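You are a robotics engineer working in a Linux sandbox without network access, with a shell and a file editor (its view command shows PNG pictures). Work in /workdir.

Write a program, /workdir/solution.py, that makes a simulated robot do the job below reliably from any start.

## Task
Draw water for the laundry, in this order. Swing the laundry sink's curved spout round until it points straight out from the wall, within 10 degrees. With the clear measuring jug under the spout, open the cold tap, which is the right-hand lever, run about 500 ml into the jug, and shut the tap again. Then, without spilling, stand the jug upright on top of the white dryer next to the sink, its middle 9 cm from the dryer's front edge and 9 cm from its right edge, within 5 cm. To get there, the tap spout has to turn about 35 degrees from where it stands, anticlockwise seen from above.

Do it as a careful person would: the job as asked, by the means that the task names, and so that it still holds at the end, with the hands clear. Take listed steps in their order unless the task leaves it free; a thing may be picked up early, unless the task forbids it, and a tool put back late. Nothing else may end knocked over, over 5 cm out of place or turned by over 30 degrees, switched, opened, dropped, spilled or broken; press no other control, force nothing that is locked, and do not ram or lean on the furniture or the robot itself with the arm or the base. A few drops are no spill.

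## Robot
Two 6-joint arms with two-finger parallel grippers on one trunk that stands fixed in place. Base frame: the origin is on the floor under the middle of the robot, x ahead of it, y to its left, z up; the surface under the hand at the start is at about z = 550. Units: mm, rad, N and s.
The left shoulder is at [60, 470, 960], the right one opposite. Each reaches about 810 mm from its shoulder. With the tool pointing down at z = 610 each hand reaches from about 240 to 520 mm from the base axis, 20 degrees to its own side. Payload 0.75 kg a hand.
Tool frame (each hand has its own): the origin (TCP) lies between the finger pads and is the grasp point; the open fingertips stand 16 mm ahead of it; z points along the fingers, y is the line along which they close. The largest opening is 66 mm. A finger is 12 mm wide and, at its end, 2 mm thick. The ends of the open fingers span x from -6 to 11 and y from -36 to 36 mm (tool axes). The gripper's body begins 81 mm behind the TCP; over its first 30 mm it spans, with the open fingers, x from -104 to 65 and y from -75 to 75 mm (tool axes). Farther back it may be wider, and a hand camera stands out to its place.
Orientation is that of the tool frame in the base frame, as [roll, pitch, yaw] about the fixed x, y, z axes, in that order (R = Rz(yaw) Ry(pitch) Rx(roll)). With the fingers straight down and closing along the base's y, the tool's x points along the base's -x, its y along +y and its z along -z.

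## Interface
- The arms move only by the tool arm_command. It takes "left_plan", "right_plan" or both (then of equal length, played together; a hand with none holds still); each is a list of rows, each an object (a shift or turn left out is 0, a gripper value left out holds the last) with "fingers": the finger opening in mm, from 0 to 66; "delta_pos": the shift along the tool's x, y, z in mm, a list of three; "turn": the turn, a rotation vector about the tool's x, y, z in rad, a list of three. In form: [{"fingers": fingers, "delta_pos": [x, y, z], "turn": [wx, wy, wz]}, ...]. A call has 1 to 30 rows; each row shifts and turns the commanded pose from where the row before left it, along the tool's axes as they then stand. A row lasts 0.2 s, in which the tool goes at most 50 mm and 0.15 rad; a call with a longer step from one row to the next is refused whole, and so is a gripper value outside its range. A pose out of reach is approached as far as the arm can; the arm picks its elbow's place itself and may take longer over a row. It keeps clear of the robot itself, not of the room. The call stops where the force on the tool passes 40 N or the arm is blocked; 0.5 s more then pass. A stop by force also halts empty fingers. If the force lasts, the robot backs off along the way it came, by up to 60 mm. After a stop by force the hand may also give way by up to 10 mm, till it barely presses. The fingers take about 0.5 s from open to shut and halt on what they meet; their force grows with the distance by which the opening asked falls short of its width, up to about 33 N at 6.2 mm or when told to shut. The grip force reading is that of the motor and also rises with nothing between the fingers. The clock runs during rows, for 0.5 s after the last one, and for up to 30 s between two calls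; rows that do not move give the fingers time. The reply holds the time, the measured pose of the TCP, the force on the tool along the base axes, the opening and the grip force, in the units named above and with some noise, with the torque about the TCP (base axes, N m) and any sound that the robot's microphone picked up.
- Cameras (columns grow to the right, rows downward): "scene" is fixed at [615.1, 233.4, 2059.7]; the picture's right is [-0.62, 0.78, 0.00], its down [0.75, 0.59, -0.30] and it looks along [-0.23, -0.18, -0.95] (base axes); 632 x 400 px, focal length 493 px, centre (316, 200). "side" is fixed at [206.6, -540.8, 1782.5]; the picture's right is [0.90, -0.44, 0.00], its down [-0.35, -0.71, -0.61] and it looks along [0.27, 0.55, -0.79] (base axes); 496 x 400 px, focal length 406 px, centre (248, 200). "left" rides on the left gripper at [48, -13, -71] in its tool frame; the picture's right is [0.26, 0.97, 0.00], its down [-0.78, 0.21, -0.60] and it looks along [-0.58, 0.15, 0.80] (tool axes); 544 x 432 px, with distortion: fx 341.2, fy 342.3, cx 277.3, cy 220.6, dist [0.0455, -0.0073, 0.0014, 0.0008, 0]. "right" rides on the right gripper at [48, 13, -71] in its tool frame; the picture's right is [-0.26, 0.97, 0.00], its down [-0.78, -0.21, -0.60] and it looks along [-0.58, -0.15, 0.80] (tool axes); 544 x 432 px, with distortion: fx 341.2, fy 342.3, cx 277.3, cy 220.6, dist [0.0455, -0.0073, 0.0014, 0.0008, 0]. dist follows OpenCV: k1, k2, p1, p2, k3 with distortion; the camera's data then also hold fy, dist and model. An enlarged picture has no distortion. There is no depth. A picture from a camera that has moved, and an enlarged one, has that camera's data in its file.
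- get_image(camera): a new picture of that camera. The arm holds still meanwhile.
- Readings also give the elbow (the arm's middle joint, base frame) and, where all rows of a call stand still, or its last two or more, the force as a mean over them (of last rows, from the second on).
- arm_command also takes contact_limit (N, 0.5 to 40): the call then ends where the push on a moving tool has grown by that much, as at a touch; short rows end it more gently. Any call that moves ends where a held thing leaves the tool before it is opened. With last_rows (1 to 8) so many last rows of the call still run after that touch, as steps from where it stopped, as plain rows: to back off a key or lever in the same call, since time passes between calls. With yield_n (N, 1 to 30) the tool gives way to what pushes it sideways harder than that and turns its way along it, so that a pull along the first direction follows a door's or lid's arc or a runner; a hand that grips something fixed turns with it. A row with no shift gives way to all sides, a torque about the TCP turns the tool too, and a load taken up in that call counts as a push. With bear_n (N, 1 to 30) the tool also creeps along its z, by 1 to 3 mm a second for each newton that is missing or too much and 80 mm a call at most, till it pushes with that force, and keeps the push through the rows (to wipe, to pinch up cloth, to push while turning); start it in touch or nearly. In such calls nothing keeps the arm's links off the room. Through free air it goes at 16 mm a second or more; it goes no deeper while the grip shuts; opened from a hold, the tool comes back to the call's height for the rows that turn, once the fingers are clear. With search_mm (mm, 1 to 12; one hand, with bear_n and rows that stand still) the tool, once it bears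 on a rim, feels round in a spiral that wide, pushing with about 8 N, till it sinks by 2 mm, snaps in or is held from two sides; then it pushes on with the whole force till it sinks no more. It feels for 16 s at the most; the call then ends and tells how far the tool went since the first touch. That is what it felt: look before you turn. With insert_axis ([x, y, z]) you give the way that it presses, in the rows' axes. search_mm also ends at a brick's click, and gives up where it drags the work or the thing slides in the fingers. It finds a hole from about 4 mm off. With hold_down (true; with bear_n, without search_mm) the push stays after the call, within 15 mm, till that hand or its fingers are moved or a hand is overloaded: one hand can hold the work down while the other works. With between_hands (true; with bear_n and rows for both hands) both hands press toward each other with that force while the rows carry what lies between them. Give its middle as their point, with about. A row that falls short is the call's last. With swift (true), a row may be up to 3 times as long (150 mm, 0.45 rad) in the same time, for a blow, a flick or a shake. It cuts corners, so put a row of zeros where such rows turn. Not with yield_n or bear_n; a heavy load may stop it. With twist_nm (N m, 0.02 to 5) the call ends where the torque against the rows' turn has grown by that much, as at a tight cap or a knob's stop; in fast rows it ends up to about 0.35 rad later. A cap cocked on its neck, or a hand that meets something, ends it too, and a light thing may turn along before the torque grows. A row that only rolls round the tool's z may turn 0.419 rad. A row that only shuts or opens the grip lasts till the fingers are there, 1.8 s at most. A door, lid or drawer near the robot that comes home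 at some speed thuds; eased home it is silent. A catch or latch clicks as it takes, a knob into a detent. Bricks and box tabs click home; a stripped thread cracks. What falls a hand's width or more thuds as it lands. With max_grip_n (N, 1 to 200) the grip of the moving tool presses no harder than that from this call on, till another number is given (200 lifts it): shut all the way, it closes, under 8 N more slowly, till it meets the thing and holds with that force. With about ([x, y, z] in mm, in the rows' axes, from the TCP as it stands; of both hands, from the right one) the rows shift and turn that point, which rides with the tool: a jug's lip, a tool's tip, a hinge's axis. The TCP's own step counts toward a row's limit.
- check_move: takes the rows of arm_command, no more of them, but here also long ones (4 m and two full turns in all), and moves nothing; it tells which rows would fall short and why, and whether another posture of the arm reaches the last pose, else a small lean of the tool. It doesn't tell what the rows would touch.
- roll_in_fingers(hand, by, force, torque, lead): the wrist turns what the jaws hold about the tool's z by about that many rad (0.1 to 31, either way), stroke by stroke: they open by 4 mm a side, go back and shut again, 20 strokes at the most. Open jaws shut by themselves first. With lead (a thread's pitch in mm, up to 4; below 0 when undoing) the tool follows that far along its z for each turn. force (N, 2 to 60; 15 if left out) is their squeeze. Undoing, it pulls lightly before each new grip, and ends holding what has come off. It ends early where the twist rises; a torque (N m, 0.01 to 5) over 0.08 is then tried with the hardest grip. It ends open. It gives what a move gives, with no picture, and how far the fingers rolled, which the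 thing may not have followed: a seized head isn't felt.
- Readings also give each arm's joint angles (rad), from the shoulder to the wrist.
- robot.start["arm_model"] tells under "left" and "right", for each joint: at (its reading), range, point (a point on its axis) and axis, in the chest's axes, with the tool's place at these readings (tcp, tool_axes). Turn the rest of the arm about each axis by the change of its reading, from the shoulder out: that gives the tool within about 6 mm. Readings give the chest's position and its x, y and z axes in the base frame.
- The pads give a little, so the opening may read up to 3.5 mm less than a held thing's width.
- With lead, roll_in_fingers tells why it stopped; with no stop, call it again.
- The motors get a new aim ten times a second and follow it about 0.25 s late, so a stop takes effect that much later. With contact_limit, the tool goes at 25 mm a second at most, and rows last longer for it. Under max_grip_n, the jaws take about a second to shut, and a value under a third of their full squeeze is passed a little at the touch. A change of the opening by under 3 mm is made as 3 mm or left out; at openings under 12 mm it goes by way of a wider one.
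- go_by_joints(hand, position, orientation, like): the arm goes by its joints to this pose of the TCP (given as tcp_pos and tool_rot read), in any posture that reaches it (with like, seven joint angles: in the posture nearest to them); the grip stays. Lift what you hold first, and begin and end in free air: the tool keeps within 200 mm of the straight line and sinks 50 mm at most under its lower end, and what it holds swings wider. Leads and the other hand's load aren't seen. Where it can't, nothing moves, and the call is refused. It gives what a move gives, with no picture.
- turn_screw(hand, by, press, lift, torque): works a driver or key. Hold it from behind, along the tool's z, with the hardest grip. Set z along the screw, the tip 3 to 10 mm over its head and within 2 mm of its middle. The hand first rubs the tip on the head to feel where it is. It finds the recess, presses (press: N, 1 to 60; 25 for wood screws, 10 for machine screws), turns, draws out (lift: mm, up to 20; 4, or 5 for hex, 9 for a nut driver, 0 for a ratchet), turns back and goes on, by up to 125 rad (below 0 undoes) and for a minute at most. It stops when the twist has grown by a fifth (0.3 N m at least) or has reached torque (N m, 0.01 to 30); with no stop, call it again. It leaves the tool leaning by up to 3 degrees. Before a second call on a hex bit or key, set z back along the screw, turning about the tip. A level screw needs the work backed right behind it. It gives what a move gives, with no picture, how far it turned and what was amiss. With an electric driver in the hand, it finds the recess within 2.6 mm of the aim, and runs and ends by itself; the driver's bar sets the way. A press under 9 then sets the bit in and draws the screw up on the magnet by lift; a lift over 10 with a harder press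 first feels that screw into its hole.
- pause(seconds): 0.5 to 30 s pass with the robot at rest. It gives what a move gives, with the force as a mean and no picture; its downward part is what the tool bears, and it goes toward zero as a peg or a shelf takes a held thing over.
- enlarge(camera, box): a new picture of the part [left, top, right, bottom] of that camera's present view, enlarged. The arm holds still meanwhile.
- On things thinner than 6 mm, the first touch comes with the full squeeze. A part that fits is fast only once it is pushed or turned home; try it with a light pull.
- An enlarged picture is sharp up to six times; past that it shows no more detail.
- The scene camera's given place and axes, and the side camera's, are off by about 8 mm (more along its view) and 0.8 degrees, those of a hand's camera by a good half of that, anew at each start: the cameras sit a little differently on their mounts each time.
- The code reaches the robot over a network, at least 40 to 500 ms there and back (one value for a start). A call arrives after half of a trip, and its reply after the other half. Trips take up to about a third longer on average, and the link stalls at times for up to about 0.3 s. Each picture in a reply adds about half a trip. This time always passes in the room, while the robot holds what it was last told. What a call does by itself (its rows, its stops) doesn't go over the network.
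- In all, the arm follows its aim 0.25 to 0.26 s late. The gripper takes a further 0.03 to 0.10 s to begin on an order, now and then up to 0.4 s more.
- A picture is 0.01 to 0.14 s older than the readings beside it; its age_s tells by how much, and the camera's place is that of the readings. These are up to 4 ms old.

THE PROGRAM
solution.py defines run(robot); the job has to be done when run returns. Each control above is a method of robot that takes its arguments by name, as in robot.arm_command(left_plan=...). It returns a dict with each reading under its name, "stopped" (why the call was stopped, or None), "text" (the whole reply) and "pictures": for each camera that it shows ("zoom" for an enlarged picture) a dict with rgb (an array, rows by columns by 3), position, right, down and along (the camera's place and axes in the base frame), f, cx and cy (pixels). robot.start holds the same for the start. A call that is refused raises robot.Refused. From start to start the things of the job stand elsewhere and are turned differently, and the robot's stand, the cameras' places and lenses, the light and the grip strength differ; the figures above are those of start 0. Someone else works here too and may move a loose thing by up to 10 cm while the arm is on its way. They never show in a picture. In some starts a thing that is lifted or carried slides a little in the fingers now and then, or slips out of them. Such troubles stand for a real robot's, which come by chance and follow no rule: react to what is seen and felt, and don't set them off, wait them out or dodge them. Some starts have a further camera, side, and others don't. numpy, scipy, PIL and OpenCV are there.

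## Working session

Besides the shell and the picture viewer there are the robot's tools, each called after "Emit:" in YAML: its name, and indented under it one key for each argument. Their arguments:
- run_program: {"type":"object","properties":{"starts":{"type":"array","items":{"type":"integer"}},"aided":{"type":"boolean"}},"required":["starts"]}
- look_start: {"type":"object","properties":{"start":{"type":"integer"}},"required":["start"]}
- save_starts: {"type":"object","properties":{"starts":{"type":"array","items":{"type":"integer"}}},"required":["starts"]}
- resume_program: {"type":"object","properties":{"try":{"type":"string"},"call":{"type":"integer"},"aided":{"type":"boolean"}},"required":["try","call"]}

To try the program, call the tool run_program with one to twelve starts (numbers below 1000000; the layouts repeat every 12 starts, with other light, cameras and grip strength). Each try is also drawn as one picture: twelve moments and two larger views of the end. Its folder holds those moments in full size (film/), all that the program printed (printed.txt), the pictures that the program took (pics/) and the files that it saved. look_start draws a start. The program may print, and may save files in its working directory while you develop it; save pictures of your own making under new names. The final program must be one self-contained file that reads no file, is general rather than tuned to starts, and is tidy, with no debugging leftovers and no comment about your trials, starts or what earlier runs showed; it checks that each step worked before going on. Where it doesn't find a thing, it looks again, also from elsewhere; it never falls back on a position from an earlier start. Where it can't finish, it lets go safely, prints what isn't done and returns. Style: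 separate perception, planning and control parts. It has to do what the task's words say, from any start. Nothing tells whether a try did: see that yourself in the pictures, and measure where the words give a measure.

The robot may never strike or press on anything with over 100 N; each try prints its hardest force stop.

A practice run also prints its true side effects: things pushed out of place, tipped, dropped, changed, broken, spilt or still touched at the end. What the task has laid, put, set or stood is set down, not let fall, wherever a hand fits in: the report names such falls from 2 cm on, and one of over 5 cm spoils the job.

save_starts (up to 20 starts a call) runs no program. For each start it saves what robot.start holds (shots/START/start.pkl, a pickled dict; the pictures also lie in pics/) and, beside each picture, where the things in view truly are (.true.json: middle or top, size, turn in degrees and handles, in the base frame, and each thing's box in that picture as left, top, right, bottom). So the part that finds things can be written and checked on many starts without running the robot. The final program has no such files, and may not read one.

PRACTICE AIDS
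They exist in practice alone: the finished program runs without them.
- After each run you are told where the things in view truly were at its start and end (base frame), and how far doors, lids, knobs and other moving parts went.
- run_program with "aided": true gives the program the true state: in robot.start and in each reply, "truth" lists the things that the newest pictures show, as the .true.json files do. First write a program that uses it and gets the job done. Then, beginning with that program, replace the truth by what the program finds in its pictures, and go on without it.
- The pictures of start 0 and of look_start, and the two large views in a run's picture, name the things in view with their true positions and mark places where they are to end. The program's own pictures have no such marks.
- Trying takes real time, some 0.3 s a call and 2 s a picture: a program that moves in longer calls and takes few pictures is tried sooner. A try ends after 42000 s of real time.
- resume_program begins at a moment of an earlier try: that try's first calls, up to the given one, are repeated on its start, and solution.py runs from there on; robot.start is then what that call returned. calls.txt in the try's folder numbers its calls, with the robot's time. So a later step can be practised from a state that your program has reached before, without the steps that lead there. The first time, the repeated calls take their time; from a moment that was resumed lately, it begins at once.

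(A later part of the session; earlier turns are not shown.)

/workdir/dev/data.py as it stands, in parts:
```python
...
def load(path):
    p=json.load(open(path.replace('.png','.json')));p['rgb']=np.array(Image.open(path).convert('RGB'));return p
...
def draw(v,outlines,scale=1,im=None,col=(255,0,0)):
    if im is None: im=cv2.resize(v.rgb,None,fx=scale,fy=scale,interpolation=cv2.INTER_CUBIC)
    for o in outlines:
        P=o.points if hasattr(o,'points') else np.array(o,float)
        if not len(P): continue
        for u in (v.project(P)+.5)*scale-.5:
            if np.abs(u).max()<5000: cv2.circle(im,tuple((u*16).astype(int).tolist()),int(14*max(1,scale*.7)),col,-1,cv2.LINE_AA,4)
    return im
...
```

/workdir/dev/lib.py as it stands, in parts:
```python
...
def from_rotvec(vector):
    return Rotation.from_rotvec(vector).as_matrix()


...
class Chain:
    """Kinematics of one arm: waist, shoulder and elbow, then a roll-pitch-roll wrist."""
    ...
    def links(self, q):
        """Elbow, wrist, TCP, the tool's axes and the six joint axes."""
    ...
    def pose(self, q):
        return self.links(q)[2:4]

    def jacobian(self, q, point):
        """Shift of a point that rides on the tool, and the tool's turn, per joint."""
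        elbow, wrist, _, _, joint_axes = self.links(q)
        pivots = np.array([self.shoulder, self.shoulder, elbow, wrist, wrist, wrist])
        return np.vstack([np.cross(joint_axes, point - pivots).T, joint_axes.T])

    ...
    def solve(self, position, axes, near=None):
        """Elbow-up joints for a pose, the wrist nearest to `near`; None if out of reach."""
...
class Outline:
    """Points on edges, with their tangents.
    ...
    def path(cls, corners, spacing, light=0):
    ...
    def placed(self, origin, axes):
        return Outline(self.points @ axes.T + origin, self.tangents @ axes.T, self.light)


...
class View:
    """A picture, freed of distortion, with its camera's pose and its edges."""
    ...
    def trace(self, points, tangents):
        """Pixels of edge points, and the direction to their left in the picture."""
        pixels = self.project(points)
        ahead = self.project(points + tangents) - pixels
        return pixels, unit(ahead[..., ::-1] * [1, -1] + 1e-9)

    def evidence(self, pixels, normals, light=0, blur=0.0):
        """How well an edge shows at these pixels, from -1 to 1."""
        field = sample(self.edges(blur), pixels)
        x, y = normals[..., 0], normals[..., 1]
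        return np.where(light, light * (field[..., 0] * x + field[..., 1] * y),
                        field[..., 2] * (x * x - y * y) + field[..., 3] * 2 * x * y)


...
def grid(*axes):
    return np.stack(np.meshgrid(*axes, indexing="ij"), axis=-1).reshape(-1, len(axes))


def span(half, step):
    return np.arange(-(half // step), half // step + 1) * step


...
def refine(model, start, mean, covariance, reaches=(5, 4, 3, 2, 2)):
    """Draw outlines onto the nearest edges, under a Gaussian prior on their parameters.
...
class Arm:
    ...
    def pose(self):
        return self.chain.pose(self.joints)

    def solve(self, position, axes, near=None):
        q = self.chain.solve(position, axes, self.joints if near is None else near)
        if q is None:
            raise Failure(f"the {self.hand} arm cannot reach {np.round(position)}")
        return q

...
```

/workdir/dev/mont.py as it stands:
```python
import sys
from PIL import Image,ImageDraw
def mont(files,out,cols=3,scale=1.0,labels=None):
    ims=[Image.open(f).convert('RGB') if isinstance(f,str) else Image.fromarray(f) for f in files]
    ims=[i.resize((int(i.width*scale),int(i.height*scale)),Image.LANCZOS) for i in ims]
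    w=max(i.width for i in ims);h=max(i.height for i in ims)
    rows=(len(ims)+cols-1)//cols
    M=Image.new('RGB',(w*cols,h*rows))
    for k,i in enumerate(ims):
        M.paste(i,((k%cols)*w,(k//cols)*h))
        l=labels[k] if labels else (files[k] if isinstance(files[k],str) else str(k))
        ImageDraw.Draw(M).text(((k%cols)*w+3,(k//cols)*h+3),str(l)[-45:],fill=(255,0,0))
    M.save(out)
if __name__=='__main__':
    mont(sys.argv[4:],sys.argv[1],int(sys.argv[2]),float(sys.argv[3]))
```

View /workdir/dev/m.png

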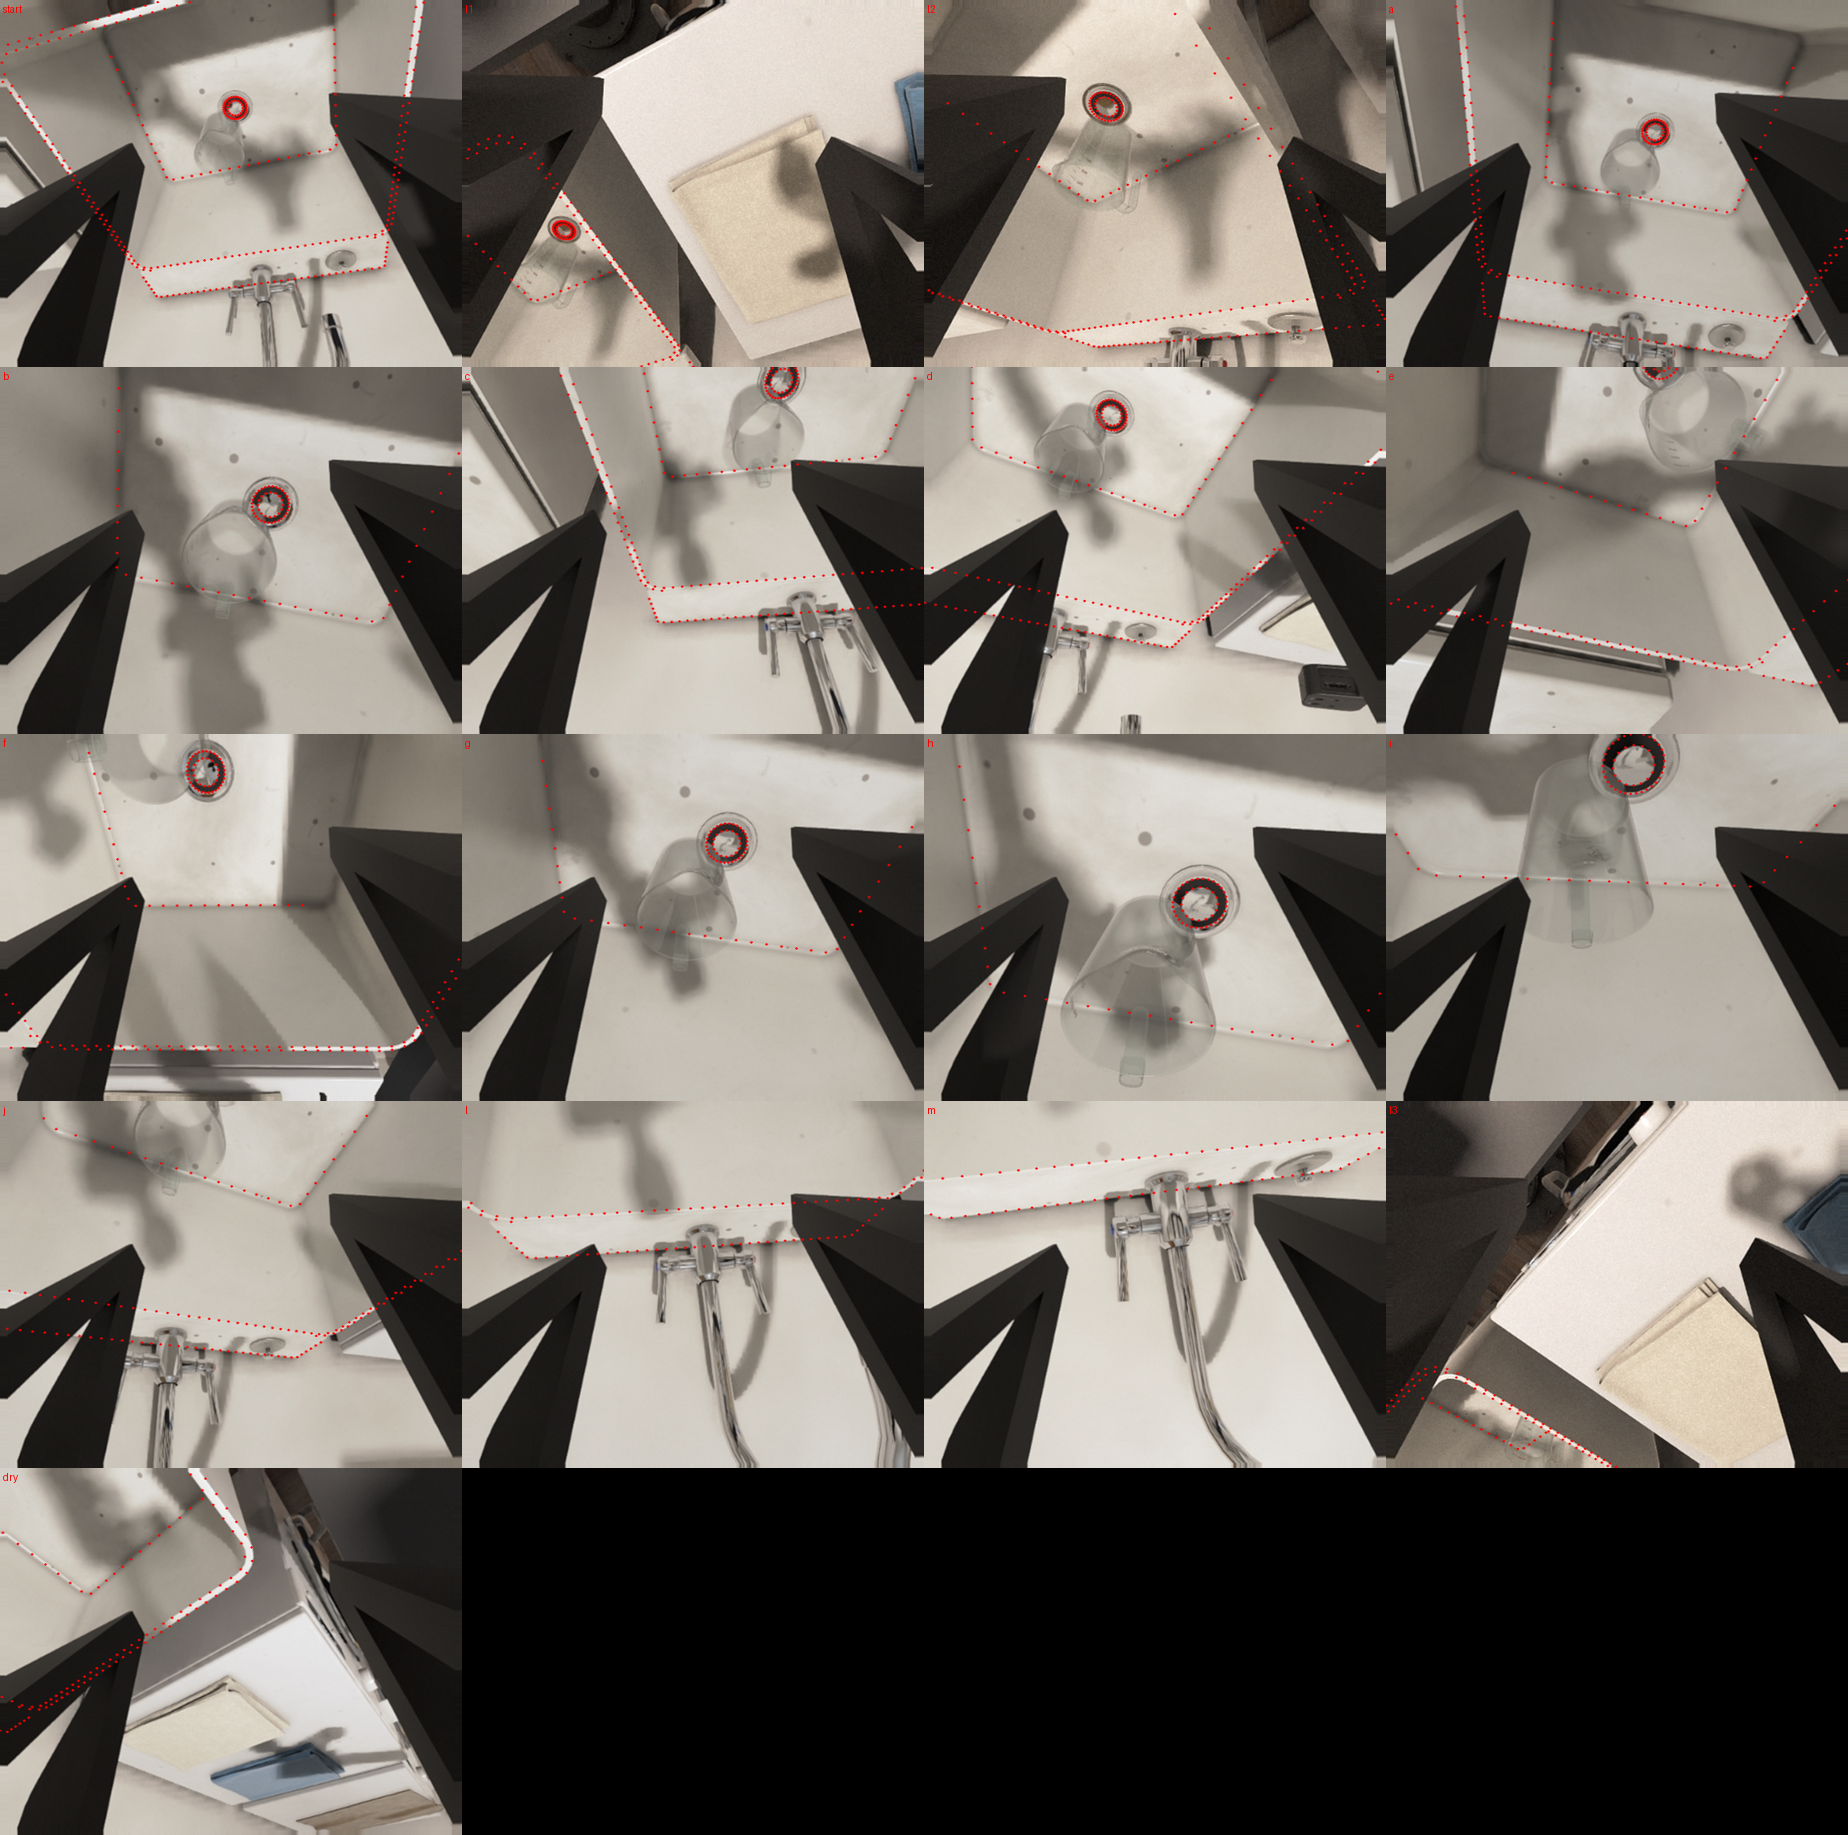

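```bash
cd /workdir/dev; python3 t6.py ../runs/012_* ; cat > t7.py <<'E'
from data import *
res=pickle.load(open('reg.pkl','rb'));st=pickle.load(open('../shots/8/start.pkl','rb'));C=Chain(st,'right')
runs=sorted({r[0] for r in res})
def H(q,p0):
    J=C.jacobian(q,p0);R=C.pose(q)[1];M=np.zeros((6,6));M[:3,:3]=R;M[3:,3:]=R;return np.hstack([J,M])
def grav(q):
    e,w,p,R,A=C.links(q);t=np.zeros(6)
    for m,x,n in ((.8,(C.shoulder+e)/2,2),(.6,(e+w)/2,4),(.9,w+90*R[:,2],6)):
        t[:n]+=-m*9.81*C.jacobian(q,x)[2,:n]/1000
    return t
for run in runs:
    R=[r for r in res if r[0]==run and r[2]=='right'];P=np.diag(1/np.r_[radians([1.5]*6),[3]*3,radians([.3]*3)]**2);b=np.zeros(12)
    for _,tag,cam,q,p0,R0,d,Cv,ql in R:
        W=np.linalg.inv(Cv+np.diag(np.r_[[1.5]*3,radians([.15]*3)]**2));h=H(q,p0);P+=h.T@W@h;b+=h.T@W@d
    x=np.linalg.solve(P,b);print(run[-8:],'dq',np.degrees(x[:6]).round(2).tolist(),'mount',x[6:9],np.degrees(x[9:]))
    E=np.array([r[6]-H(r[3],r[4])@x for r in R]);print('   pos',' '.join(f'{r[1]}:{np.linalg.norm(e[:3]):.0f}/{np.degrees(np.linalg.norm(e[3:])):.1f}/{r[8]:.1f}' for r,e in zip(R,E)))
    if run==runs[-1] or run==runs[1]:
        for r,e in zip(R,E): print('     ',r[1],r[6][:3],np.degrees(r[6][3:]),'res',e[:3],np.degrees(e[3:]),'g',grav(r[3])[[1,2,4]])
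E
python3 t7.py
```

```text
_start12 dq [0.14, 0.25, -0.57, -0.67, -0.35, -1.86] mount [-2.2  0.6 -0.1] [ 0.1 -0.5 -0.1]
   pos start:1/0.3/0.7 a:1/0.1/0.7 b:2/0.4/0.8 c:0/0.2/0.7 d:1/0.2/0.7 e:2/0.2/0.7 f:2/0.3/0.8 g:2/0.2/0.8 h:2/0.4/0.8 i:9/1.9/0.8 j:4/0.3/0.7 l:4/0.4/0.6 m:4/0.2/0.6 dry:3/0.5/0.8
_start15 dq [-0.24, -0.08, -0.22, 1.59, -0.55, 3.02] mount [-0.3 -1.5  3.5] [0.2 0.1 0.1]
   pos start:2/0.3/0.7 a:3/0.4/0.7 b:10/1.3/0.7 c:1/0.2/0.5 d:3/0.4/0.7 e:4/0.3/0.8 f:2/0.3/0.7 g:9/2.4/0.8 h:10/1.9/0.8 i:7/1.7/0.8 j:12/0.5/0.6 l:3/0.4/0.6 m:4/0.2/0.6 dry:3/0.5/0.8
      start [-0.6 -0.2 -0.5] [ 1.6  0.7 -2.6] res [-0.5 -2.   0.6] [ 0.3 -0.1 -0.1] g [ 5.2  3.  -0. ]
      a [-2.6  1.  -3.7] [ 1.2 -0.6 -2.9] res [-2.6 -1.5 -1. ] [ 0.2 -0.4 -0. ] g [ 4.8  3.2 -0.1]
      b [ 9.5  3.9 -7.3] [ 0.6  0.4 -2.5] res [ 9.2  0.6 -4.6] [-0.2  0.8  1.1] g [ 6.6  3.2 -0.2]
      c [ 1.4  3.4 -2.7] [ 2.  -0.5 -3.3] res [-0.7 -0.6 -0.8] [-0.1 -0.2 -0. ] g [3.6 3.6 0.1]
      d [-1.   2.1 -1.6] [ 2.3  0.6 -3.2] res [-0.9 -2.6  0.1] [ 0.3 -0.2  0. ] g [3.6 3.6 0.1]
      e [ 1.6 -1.4 -1.7] [ 2.   0.  -3.4] res [-0.9 -3.6 -1.3] [ 0.3 -0.1  0.1] g [ 6.2  3.5 -0. ]
      f [-0.8  3.6 -1.9] [ 1.6 -0.3 -3.3] res [0.2 0.8 1.4] [-0.1  0.   0.2] g [ 6.2  3.5 -0. ]
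      g [ 7.7 -2.  -3.3] [ 1.3  0.1 -1.8] res [ 6.2 -6.5 -0.8] [-0.   0.3  2.4] g [ 5.3  3.1 -0. ]
      h [10.6  2.3  0.8] [ 1.   1.4 -4.1] res [ 9.2 -1.9  3.7] [0.2 1.9 0.3] g [ 6.4  2.4 -0.1]
      i [9.9 6.9 0.8] [ 2.   1.6 -5.6] res [5.5 3.1 2.4] [-0.1  1.4 -1. ] g [5.2 2.1 0.3]
      j [-2.4 -5.4  4.3] [ 2.7  0.9 -3.3] res [ -4.3 -10.4   5.4] [0.3 0.3 0.3] g [4.6 3.7 0.3]
      l [ 0.9  4.2 -1.8] [ 3.4  0.2 -3.4] res [-2.2  0.  -1.6] [ 0.  -0.4 -0.2] g [4.9 3.9 0.4]
      m [ 1.3  0.6 -0.2] [ 4.2  0.7 -2.6] res [-2.8 -2.6 -1.1] [ 0.1 -0.2  0.1] g [5.4 3.6 0.3]
      dry [-2.8  1.6 -2. ] [ 2.   1.3 -3.2] res [-1.1 -2.3 -0.2] [ 0.5 -0.1  0. ] g [5.  3.6 0.1]
_start20 dq [-0.7, 0.38, -0.62, 1.62, 0.19, -2.82] mount [1.8 3.3 1.1] [ 0.2  0.1 -0.1]
   pos start:1/0.4/0.7 a:1/0.2/0.7 b:4/0.8/0.7 c:1/0.2/0.7 d:2/0.3/0.7 e:3/0.3/0.8 f:5/0.6/0.7 g:7/1.1/0.8 h:9/2.2/0.7 i:7/1.7/0.8 j:2/0.1/0.6 l:4/0.4/0.6 m:3/0.2/0.6 dry:4/0.4/0.7
_start21 dq [0.77, 0.65, -0.76, -2.73, -0.21, -1.49] mount [-0.1 -1.9 -3.8] [-0.1  0.2 -0. ]
   pos start:2/0.3/0.6 a:2/0.2/0.6 b:4/0.4/0.7 c:2/0.1/0.7 d:2/0.2/0.7 e:2/0.2/0.7 f:6/0.5/0.8 g:12/1.5/0.6 h:3/0.3/0.6 i:6/1.6/0.7 j:9/0.3/0.6 l:6/0.7/0.6 m:4/0.3/0.6 dry:6/0.5/0.7
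_start22 dq [-0.82, 0.71, -0.98, 2.53, 1.02, -0.38] mount [-5.1 -6.4  6.1] [0.1 0.3 0. ]
   pos start:4/0.2/0.7 a:2/0.1/0.7 b:4/0.6/0.8 c:2/0.1/0.8 d:2/0.1/0.7 e:5/0.6/0.8 f:4/0.5/0.8 g:3/0.3/0.8 h:6/1.0/0.8 i:5/1.2/0.5 j:6/0.5/0.6 l:5/0.6/0.6 m:11/0.4/0.7 dry:8/0.6/0.7
_start30 dq [1.27, 0.66, -0.91, -3.82, -0.11, -0.71] mount [-2.3 -0.8  2.8] [ 0.1  0.3 -0. ]
   pos start:1/0.2/0.7 a:3/0.3/0.7 b:1/0.1/0.8 c:3/0.4/0.7 d:2/0.3/0.7 e:3/0.4/0.8 f:3/0.3/0.7 g:6/1.6/0.8 h:2/0.3/0.8 i:8/1.9/0.9 j:10/0.7/0.6 l:4/0.5/0.6 m:6/0.3/0.6 dry:9/1.0/0.8
      start [ 4.4  0.3 -5.4] [-2.  -2.7  0.3] res [-0.6 -1.1 -0.4] [ 0.  -0.2  0. ] g [ 4.   3.1 -0. ]
      a [ 3.   3.1 -3.7] [-3.5 -1.6  0.8] res [-2.3  1.9  0.3] [-0.2 -0.2 -0.1] g [ 4.8  3.2 -0.1]
      b [ 5.9  0.  -4.8] [-3.2 -1.4  2.9] res [ 1.1 -0.7  0.5] [ 0.1  0.1 -0. ] g [ 6.6  3.2 -0.2]
      c [ 4.7 -0.9 -2.9] [-4.3 -0.8  1.6] res [-2.4  2.4 -0.9] [-0.3 -0.2  0. ] g [3.6 3.6 0.1]
      d [ 7.7 -1.  -2.8] [-3.1 -2.6  1.9] res [-0.1 -1.7 -0.8] [ 0.  -0.2  0.2] g [3.6 3.6 0.1]
      e [ 2.   0.6 -3.9] [-3.1 -1.4  2.1] res [0.1 0.9 2.3] [ 0.1  0.1 -0.4] g [ 6.2  3.5 -0. ]
      f [6.1 8.3 0.4] [-3.8 -1.9  2.7] res [0.4 3.3 0.7] [-0.2 -0.   0.2] g [ 6.2  3.5 -0. ]
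      g [12.5 -1.2 -1.6] [-2.6 -0.3  2.9] res [ 5.7 -0.7  2.5] [ 0.5  1.  -1. ] g [ 5.3  3.1 -0. ]
      h [ 6.3  1.5 -5.9] [-2.6 -1.   4.4] res [ 1.   1.7 -0.3] [-0.1  0.1 -0.2] g [ 6.5  2.4 -0.1]
      i [10.9 10.6 -0.9] [-2.3  0.4  4. ] res [5.1 6.3 2.4] [-0.3  1.4 -1.2] g [5.2 2.1 0.3]
      j [ 5.6 -9.2  0.9] [-3.7 -1.4  3.4] res [-2.2 -9.2  2.6] [0.1 0.1 0.7] g [4.3 3.7 0.2]
      l [ 5.2  4.1 -2. ] [-4.3 -1.8  2.3] res [-2.4  3.3 -1.3] [-0.4 -0.3 -0.2] g [4.6 3.9 0.4]
      m [1.5 3.3 1.3] [-3.9 -1.2  3.9] res [-4.8 -2.7  1.3] [-0.2 -0.1  0.2] g [5.1 3.6 0.6]
      dry [9.9 0.4 2.4] [-1.1 -2.9  1.8] res [ 5.  -4.5  5.4] [0.5 0.8 0.2] g [5.  3.6 0.1]
```

```bash
cd /workdir/dev; cat > t8.py <<'E'
from data import *
ims=[];out=[]
for cam,sy in (('right',13),('left',-13)):
  for s in range(20):
    st=pickle.load(open(f'../shots/{s}/start.pkl','rb'));v=View(st['pictures'][cam])
    R=Rotation.from_euler('xyz',st[cam+'_tool_rot']).as_matrix();p=np.array(st[cam+'_tcp_pos'])
    v.position=(v.position-p)@R;v.axes=R.T@v.axes
    if s<2:
        print(cam,v.position,v.axes.round(3).tolist(),st[cam+'_gripper_width'])
        P=[[x,y,16] for x in (-6,6) for y in(-33,33)]
        im=draw(v,[P],3);ims.append(im[200:900,100:1500])
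mont(ims,'m.png',2,0.7)
E
python3 t8.py
```

```text
right [ 47.4  12.3 -71.7] [[-0.256, -0.776, -0.576], [0.967, -0.206, -0.152], [-0.0, -0.596, 0.803]] 66.1
right [ 47.3  12.5 -71.5] [[-0.256, -0.776, -0.576], [0.967, -0.206, -0.153], [-0.0, -0.596, 0.803]] 66.0
left [ 47.4 -12.5 -71.5] [[0.256, -0.776, -0.577], [0.967, 0.206, 0.152], [0.001, -0.597, 0.803]] 66.1
left [ 47.  -12.4 -71.4] [[0.256, -0.775, -0.578], [0.967, 0.205, 0.152], [0.0, -0.598, 0.802]] 66.0
```

View /workdir/dev/m.png

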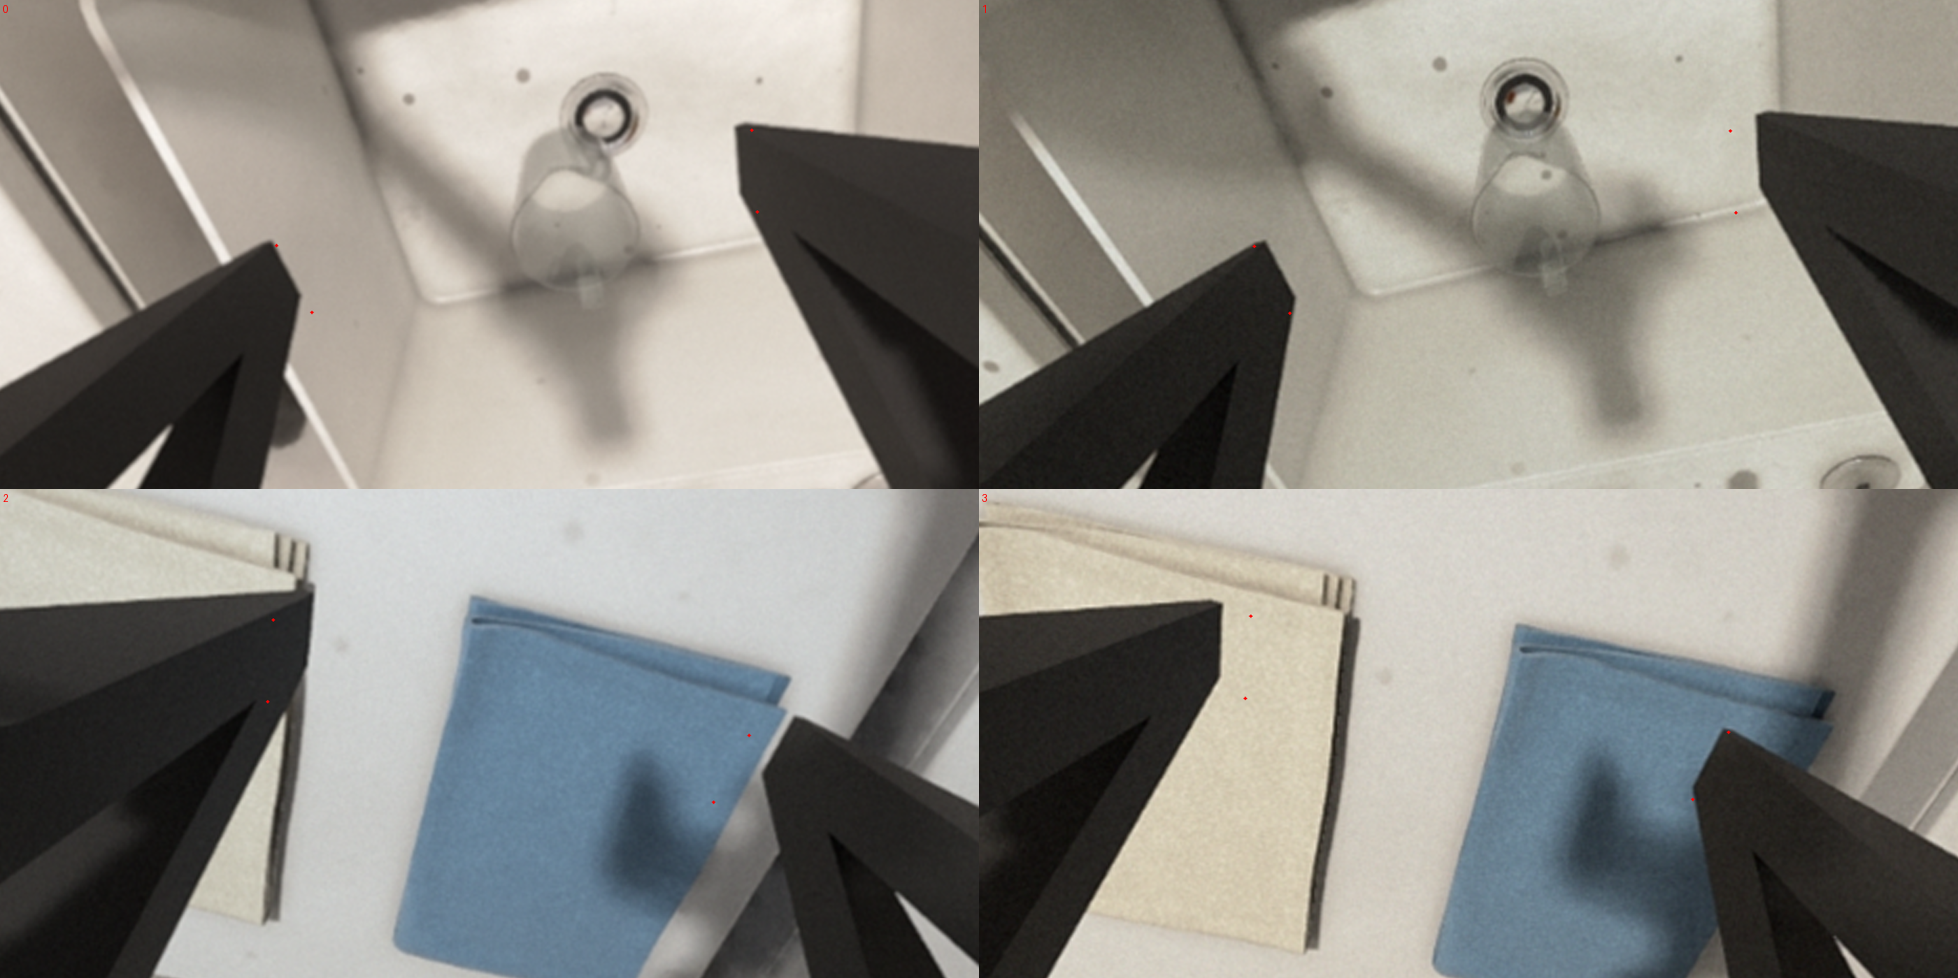

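```bash
cd /workdir/dev; cat > t8.py <<'E'
from data import *
V=[]
for cam in ('right','left'):
  for s in range(20):
    st=pickle.load(open(f'../shots/{s}/start.pkl','rb'));v=View(st['pictures'][cam])
    R=Rotation.from_euler('xyz',st[cam+'_tool_rot']).as_matrix();p=np.array(st[cam+'_tcp_pos'])
    v.position=(v.position-p)@R;v.axes=R.T@v.axes;V.append(v)
def fingers(g):
    xa,xb,z,dxa,dya,dxb,ta=g;O=None
    for s in (1,-1):
        a=np.array([xa,s*(33+ta),z]);b=np.array([xb,s*33,z])
        o=Outline.path([a+[dxa*30,s*dya*30,-30],a],2.5,s)+Outline.path([[xa,s*33,z],b],1.3,s)+Outline.path([b,b+[dxb*30,0,-30]],2.5,s)
        O=o if O is None else O+o
    return O
g0=np.array([6,-5,15.5,.25,.25,-.25,1.5]);D=[]
def at(v,O,d): return O.placed(-v.position-d[:3],np.eye(3)).placed(v.position,from_rotvec(-d[3:]))
if 0:
    ims=[draw(v,[fingers(g0)]) for v in V[:8]];mont(ims,'m.png',4,1);sys.exit()
O=fingers(g0);G=grid(span(9,.75),span(9,.75),span(9,1.5));cov=np.r_[[3]*3,radians([.3]*3)]**2
for flip in (1,):
  for v in V:
    P=O.points-G[:,None];sc=v.evidence(*v.trace(P,O.tangents),O.light*flip,blur=2.5).mean(1)
    D.append(np.r_[G[sc.argmax()],0,0,0]);print('%.2f'%sc.max(),end=' ')
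x=np.r_[g0,np.concatenate(D)]
def model(x,g):
    O=fingers(x[:7]);return [(v,at(v,O,x[7+6*i:13+6*i])) for i,v in enumerate(V)]
x,C,q=refine(model,x,np.r_[g0,np.zeros(240)],np.diag(np.r_[np.array([2,2,2,.2,.2,.2,1])**2,np.tile(cov,40)]),(12,9,6,4,3,2,2))
print('\n',x[:7].round(3).tolist(),q);D=x[7:].reshape(-1,6);print(D[:20,:3].mean(0),D[20:,:3].mean(0),D[:,:3].std(0),np.degrees(D[:,3:]).std(0),np.abs(D[:,:3]).max(0));print(np.sqrt(np.diag(C))[7:10])
mont([draw(v,[o]) for v,o in model(x,x)[::5]],'m.png',4,.8)
E
python3 t8.py
```

```text
0.06 0.08 0.07 0.09 0.07 0.08 0.08 0.04 0.07 0.08 0.03 0.08 0.10 0.06 0.04 0.12 0.08 0.06 0.13 0.07 0.10 0.06 0.13 0.07 0.17 0.10 0.11 0.13 0.08 0.13 0.11 0.09 0.16 0.09 0.15 0.04 0.13 0.10 0.09 0.07 
 [6.584, -5.965, 15.873, 0.412, -0.052, -0.125, 0.044] 0.22464430118618314
[-1.1  4.7 -0. ] [ 1.2  0.9 -0. ] [5.8 6.8 4.7] [0.1 0.1 0.1] [ 9.8 12.7 11.3]
[0.7 0.5 0.7]
```

View /workdir/dev/m.png

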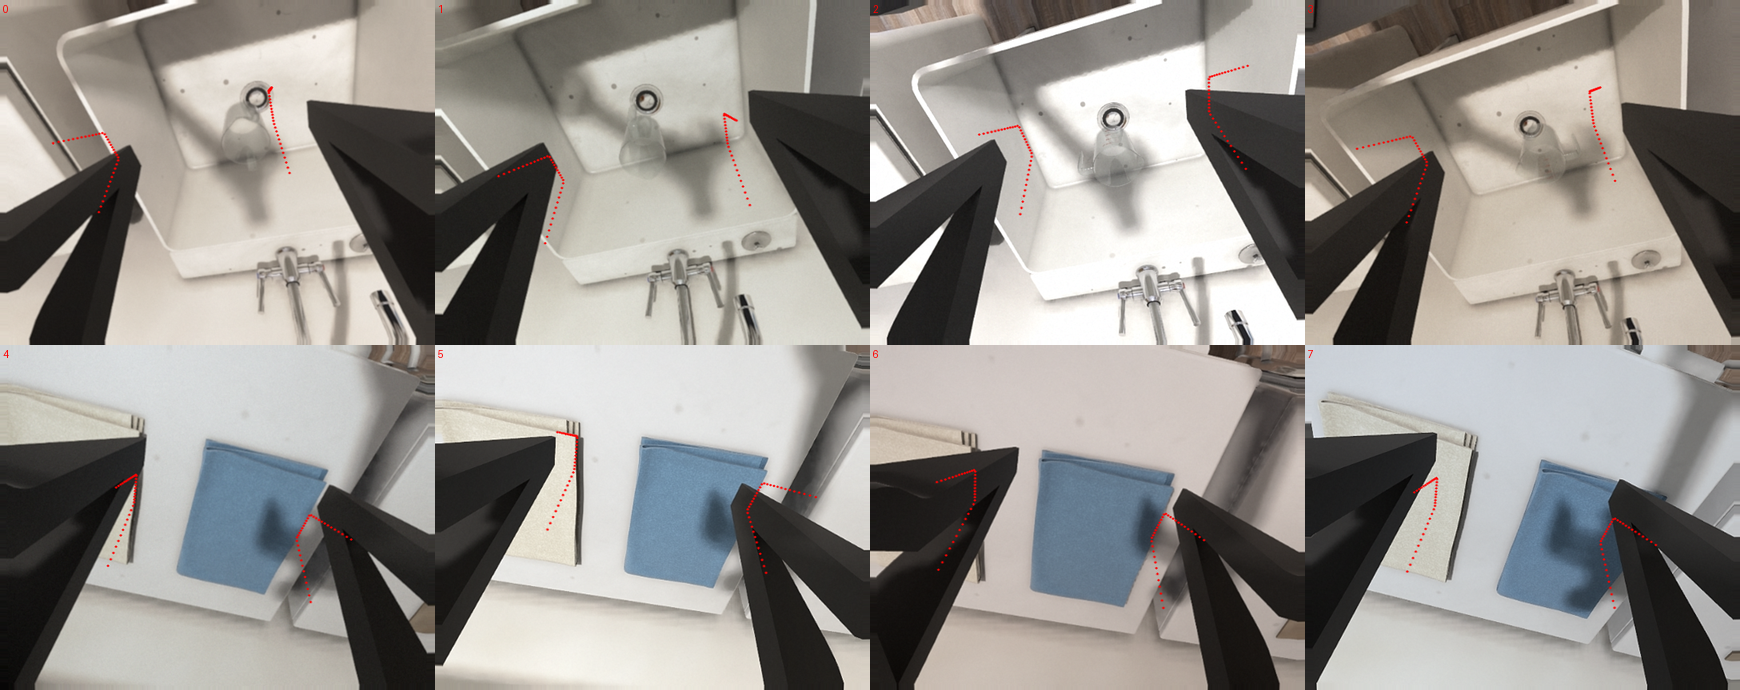

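```bash
cd /workdir/dev; sed -i 's/,2.5,s)/,2.5,-s)/g; s/,1.3,s)/,1.3,-s)/; s/g0=np.array(\[6,-5,15.5,.25,.25,-.25,1.5\])/g0=np.array([6.5,-4.5,15.5,.2,.35,-.25,1.5])/' t8.py; python3 t8.py
```

```text
0.55 0.48 0.45 0.45 0.49 0.52 0.50 0.49 0.54 0.35 0.49 0.50 0.57 0.53 0.50 0.53 0.46 0.46 0.47 0.47 0.48 0.48 0.42 0.57 0.42 0.46 0.47 0.36 0.47 0.58 0.49 0.47 0.30 0.49 0.37 0.48 0.50 0.37 0.48 0.40 
 [8.019, -1.916, 16.236, 0.215, 0.398, -0.2, 0.994] 0.878355368899258
[-0.3 -0.2  1. ] [-0.1 -0.4 -1.1] [3.7 2.9 3.9] [0.2 0.1 0.2] [ 8.5 10.7  9.9]
[0.6 0.5 0.6]
```

View /workdir/dev/m.png

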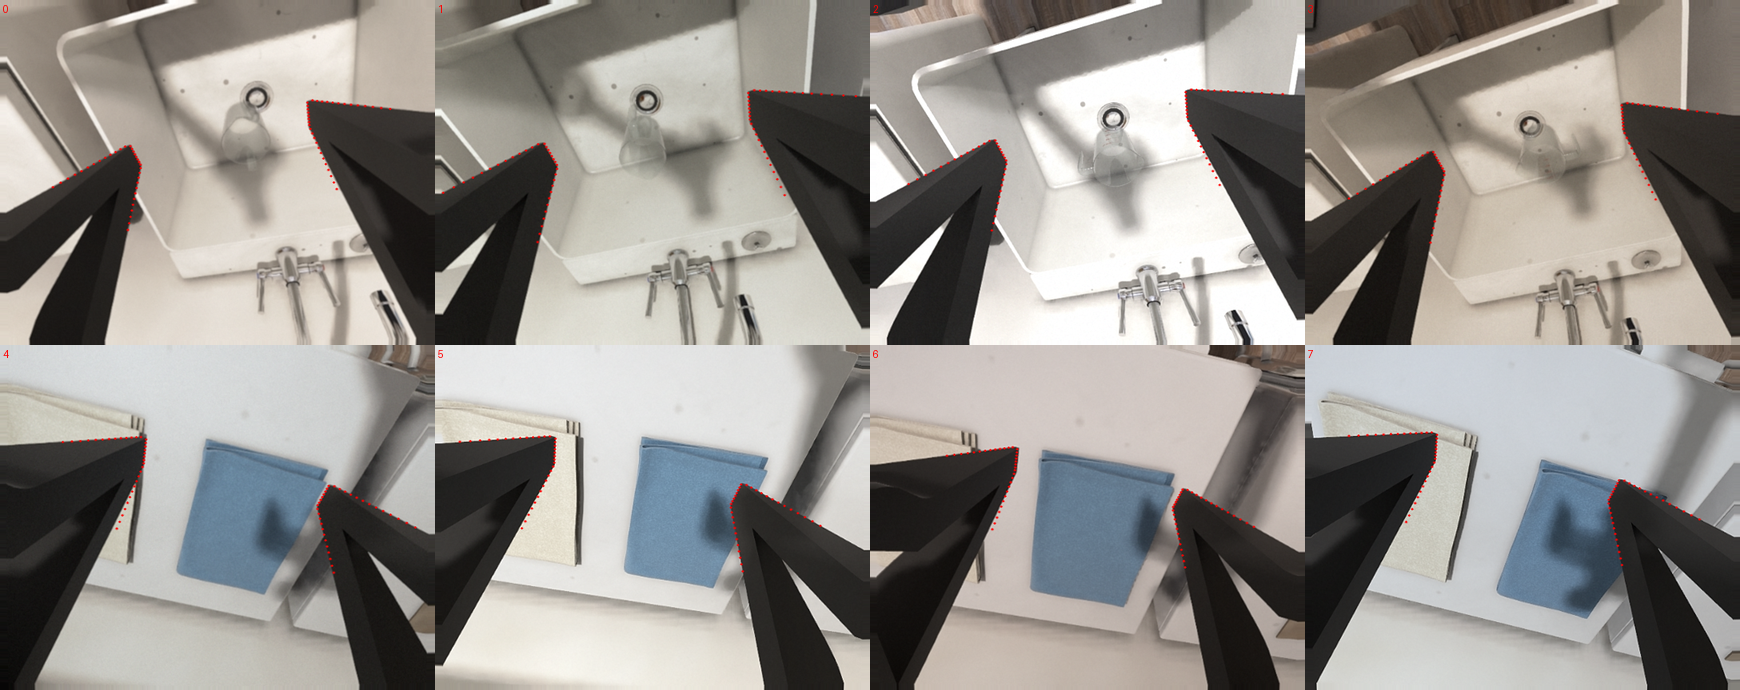

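```bash
cd /workdir/dev; python3 - <<'E'
s=open('t8.py').read()
s=s.replace("xa,xb,z,dxa,dya,dxb,ta=g;O=None","xa,xb,z,dxa,dya,dxb,dyb=g;O=None;ta=1").replace("b+[dxb*30,0,-30]","b+[dxb*30,s*dyb*30,-30]").replace("g0=np.array([6.5,-4.5,15.5,.2,.35,-.25,1.5])","g0=np.array([8,-2,16,.215,.4,-.25,.06])").replace(".2,.2,.2,1])",".2,.2,.2,.2])").replace("grid(span(9,.75),span(9,.75),span(9,1.5))","grid(span(12,1),span(12,1),span(12,1.5))")
open('t8.py','w').write(s)
E
python3 t8.py
```

```text
0.61 0.55 0.49 0.49 0.59 0.59 0.55 0.51 0.63 0.50 0.57 0.58 0.62 0.58 0.55 0.57 0.52 0.52 0.54 0.50 0.50 0.57 0.52 0.65 0.48 0.56 0.55 0.55 0.55 0.66 0.56 0.48 0.41 0.57 0.43 0.52 0.56 0.52 0.58 0.48 
 [8.472, -1.654, 15.619, 0.192, 0.466, -0.343, 0.09] 0.9165863239202093
[-0.   0.1  0.7] [-0.1 -0.9 -0.7] [4.3 2.9 4.4] [0.1 0.1 0.2] [12.5 11.  11.1]
[0.6 0.5 0.6]
```

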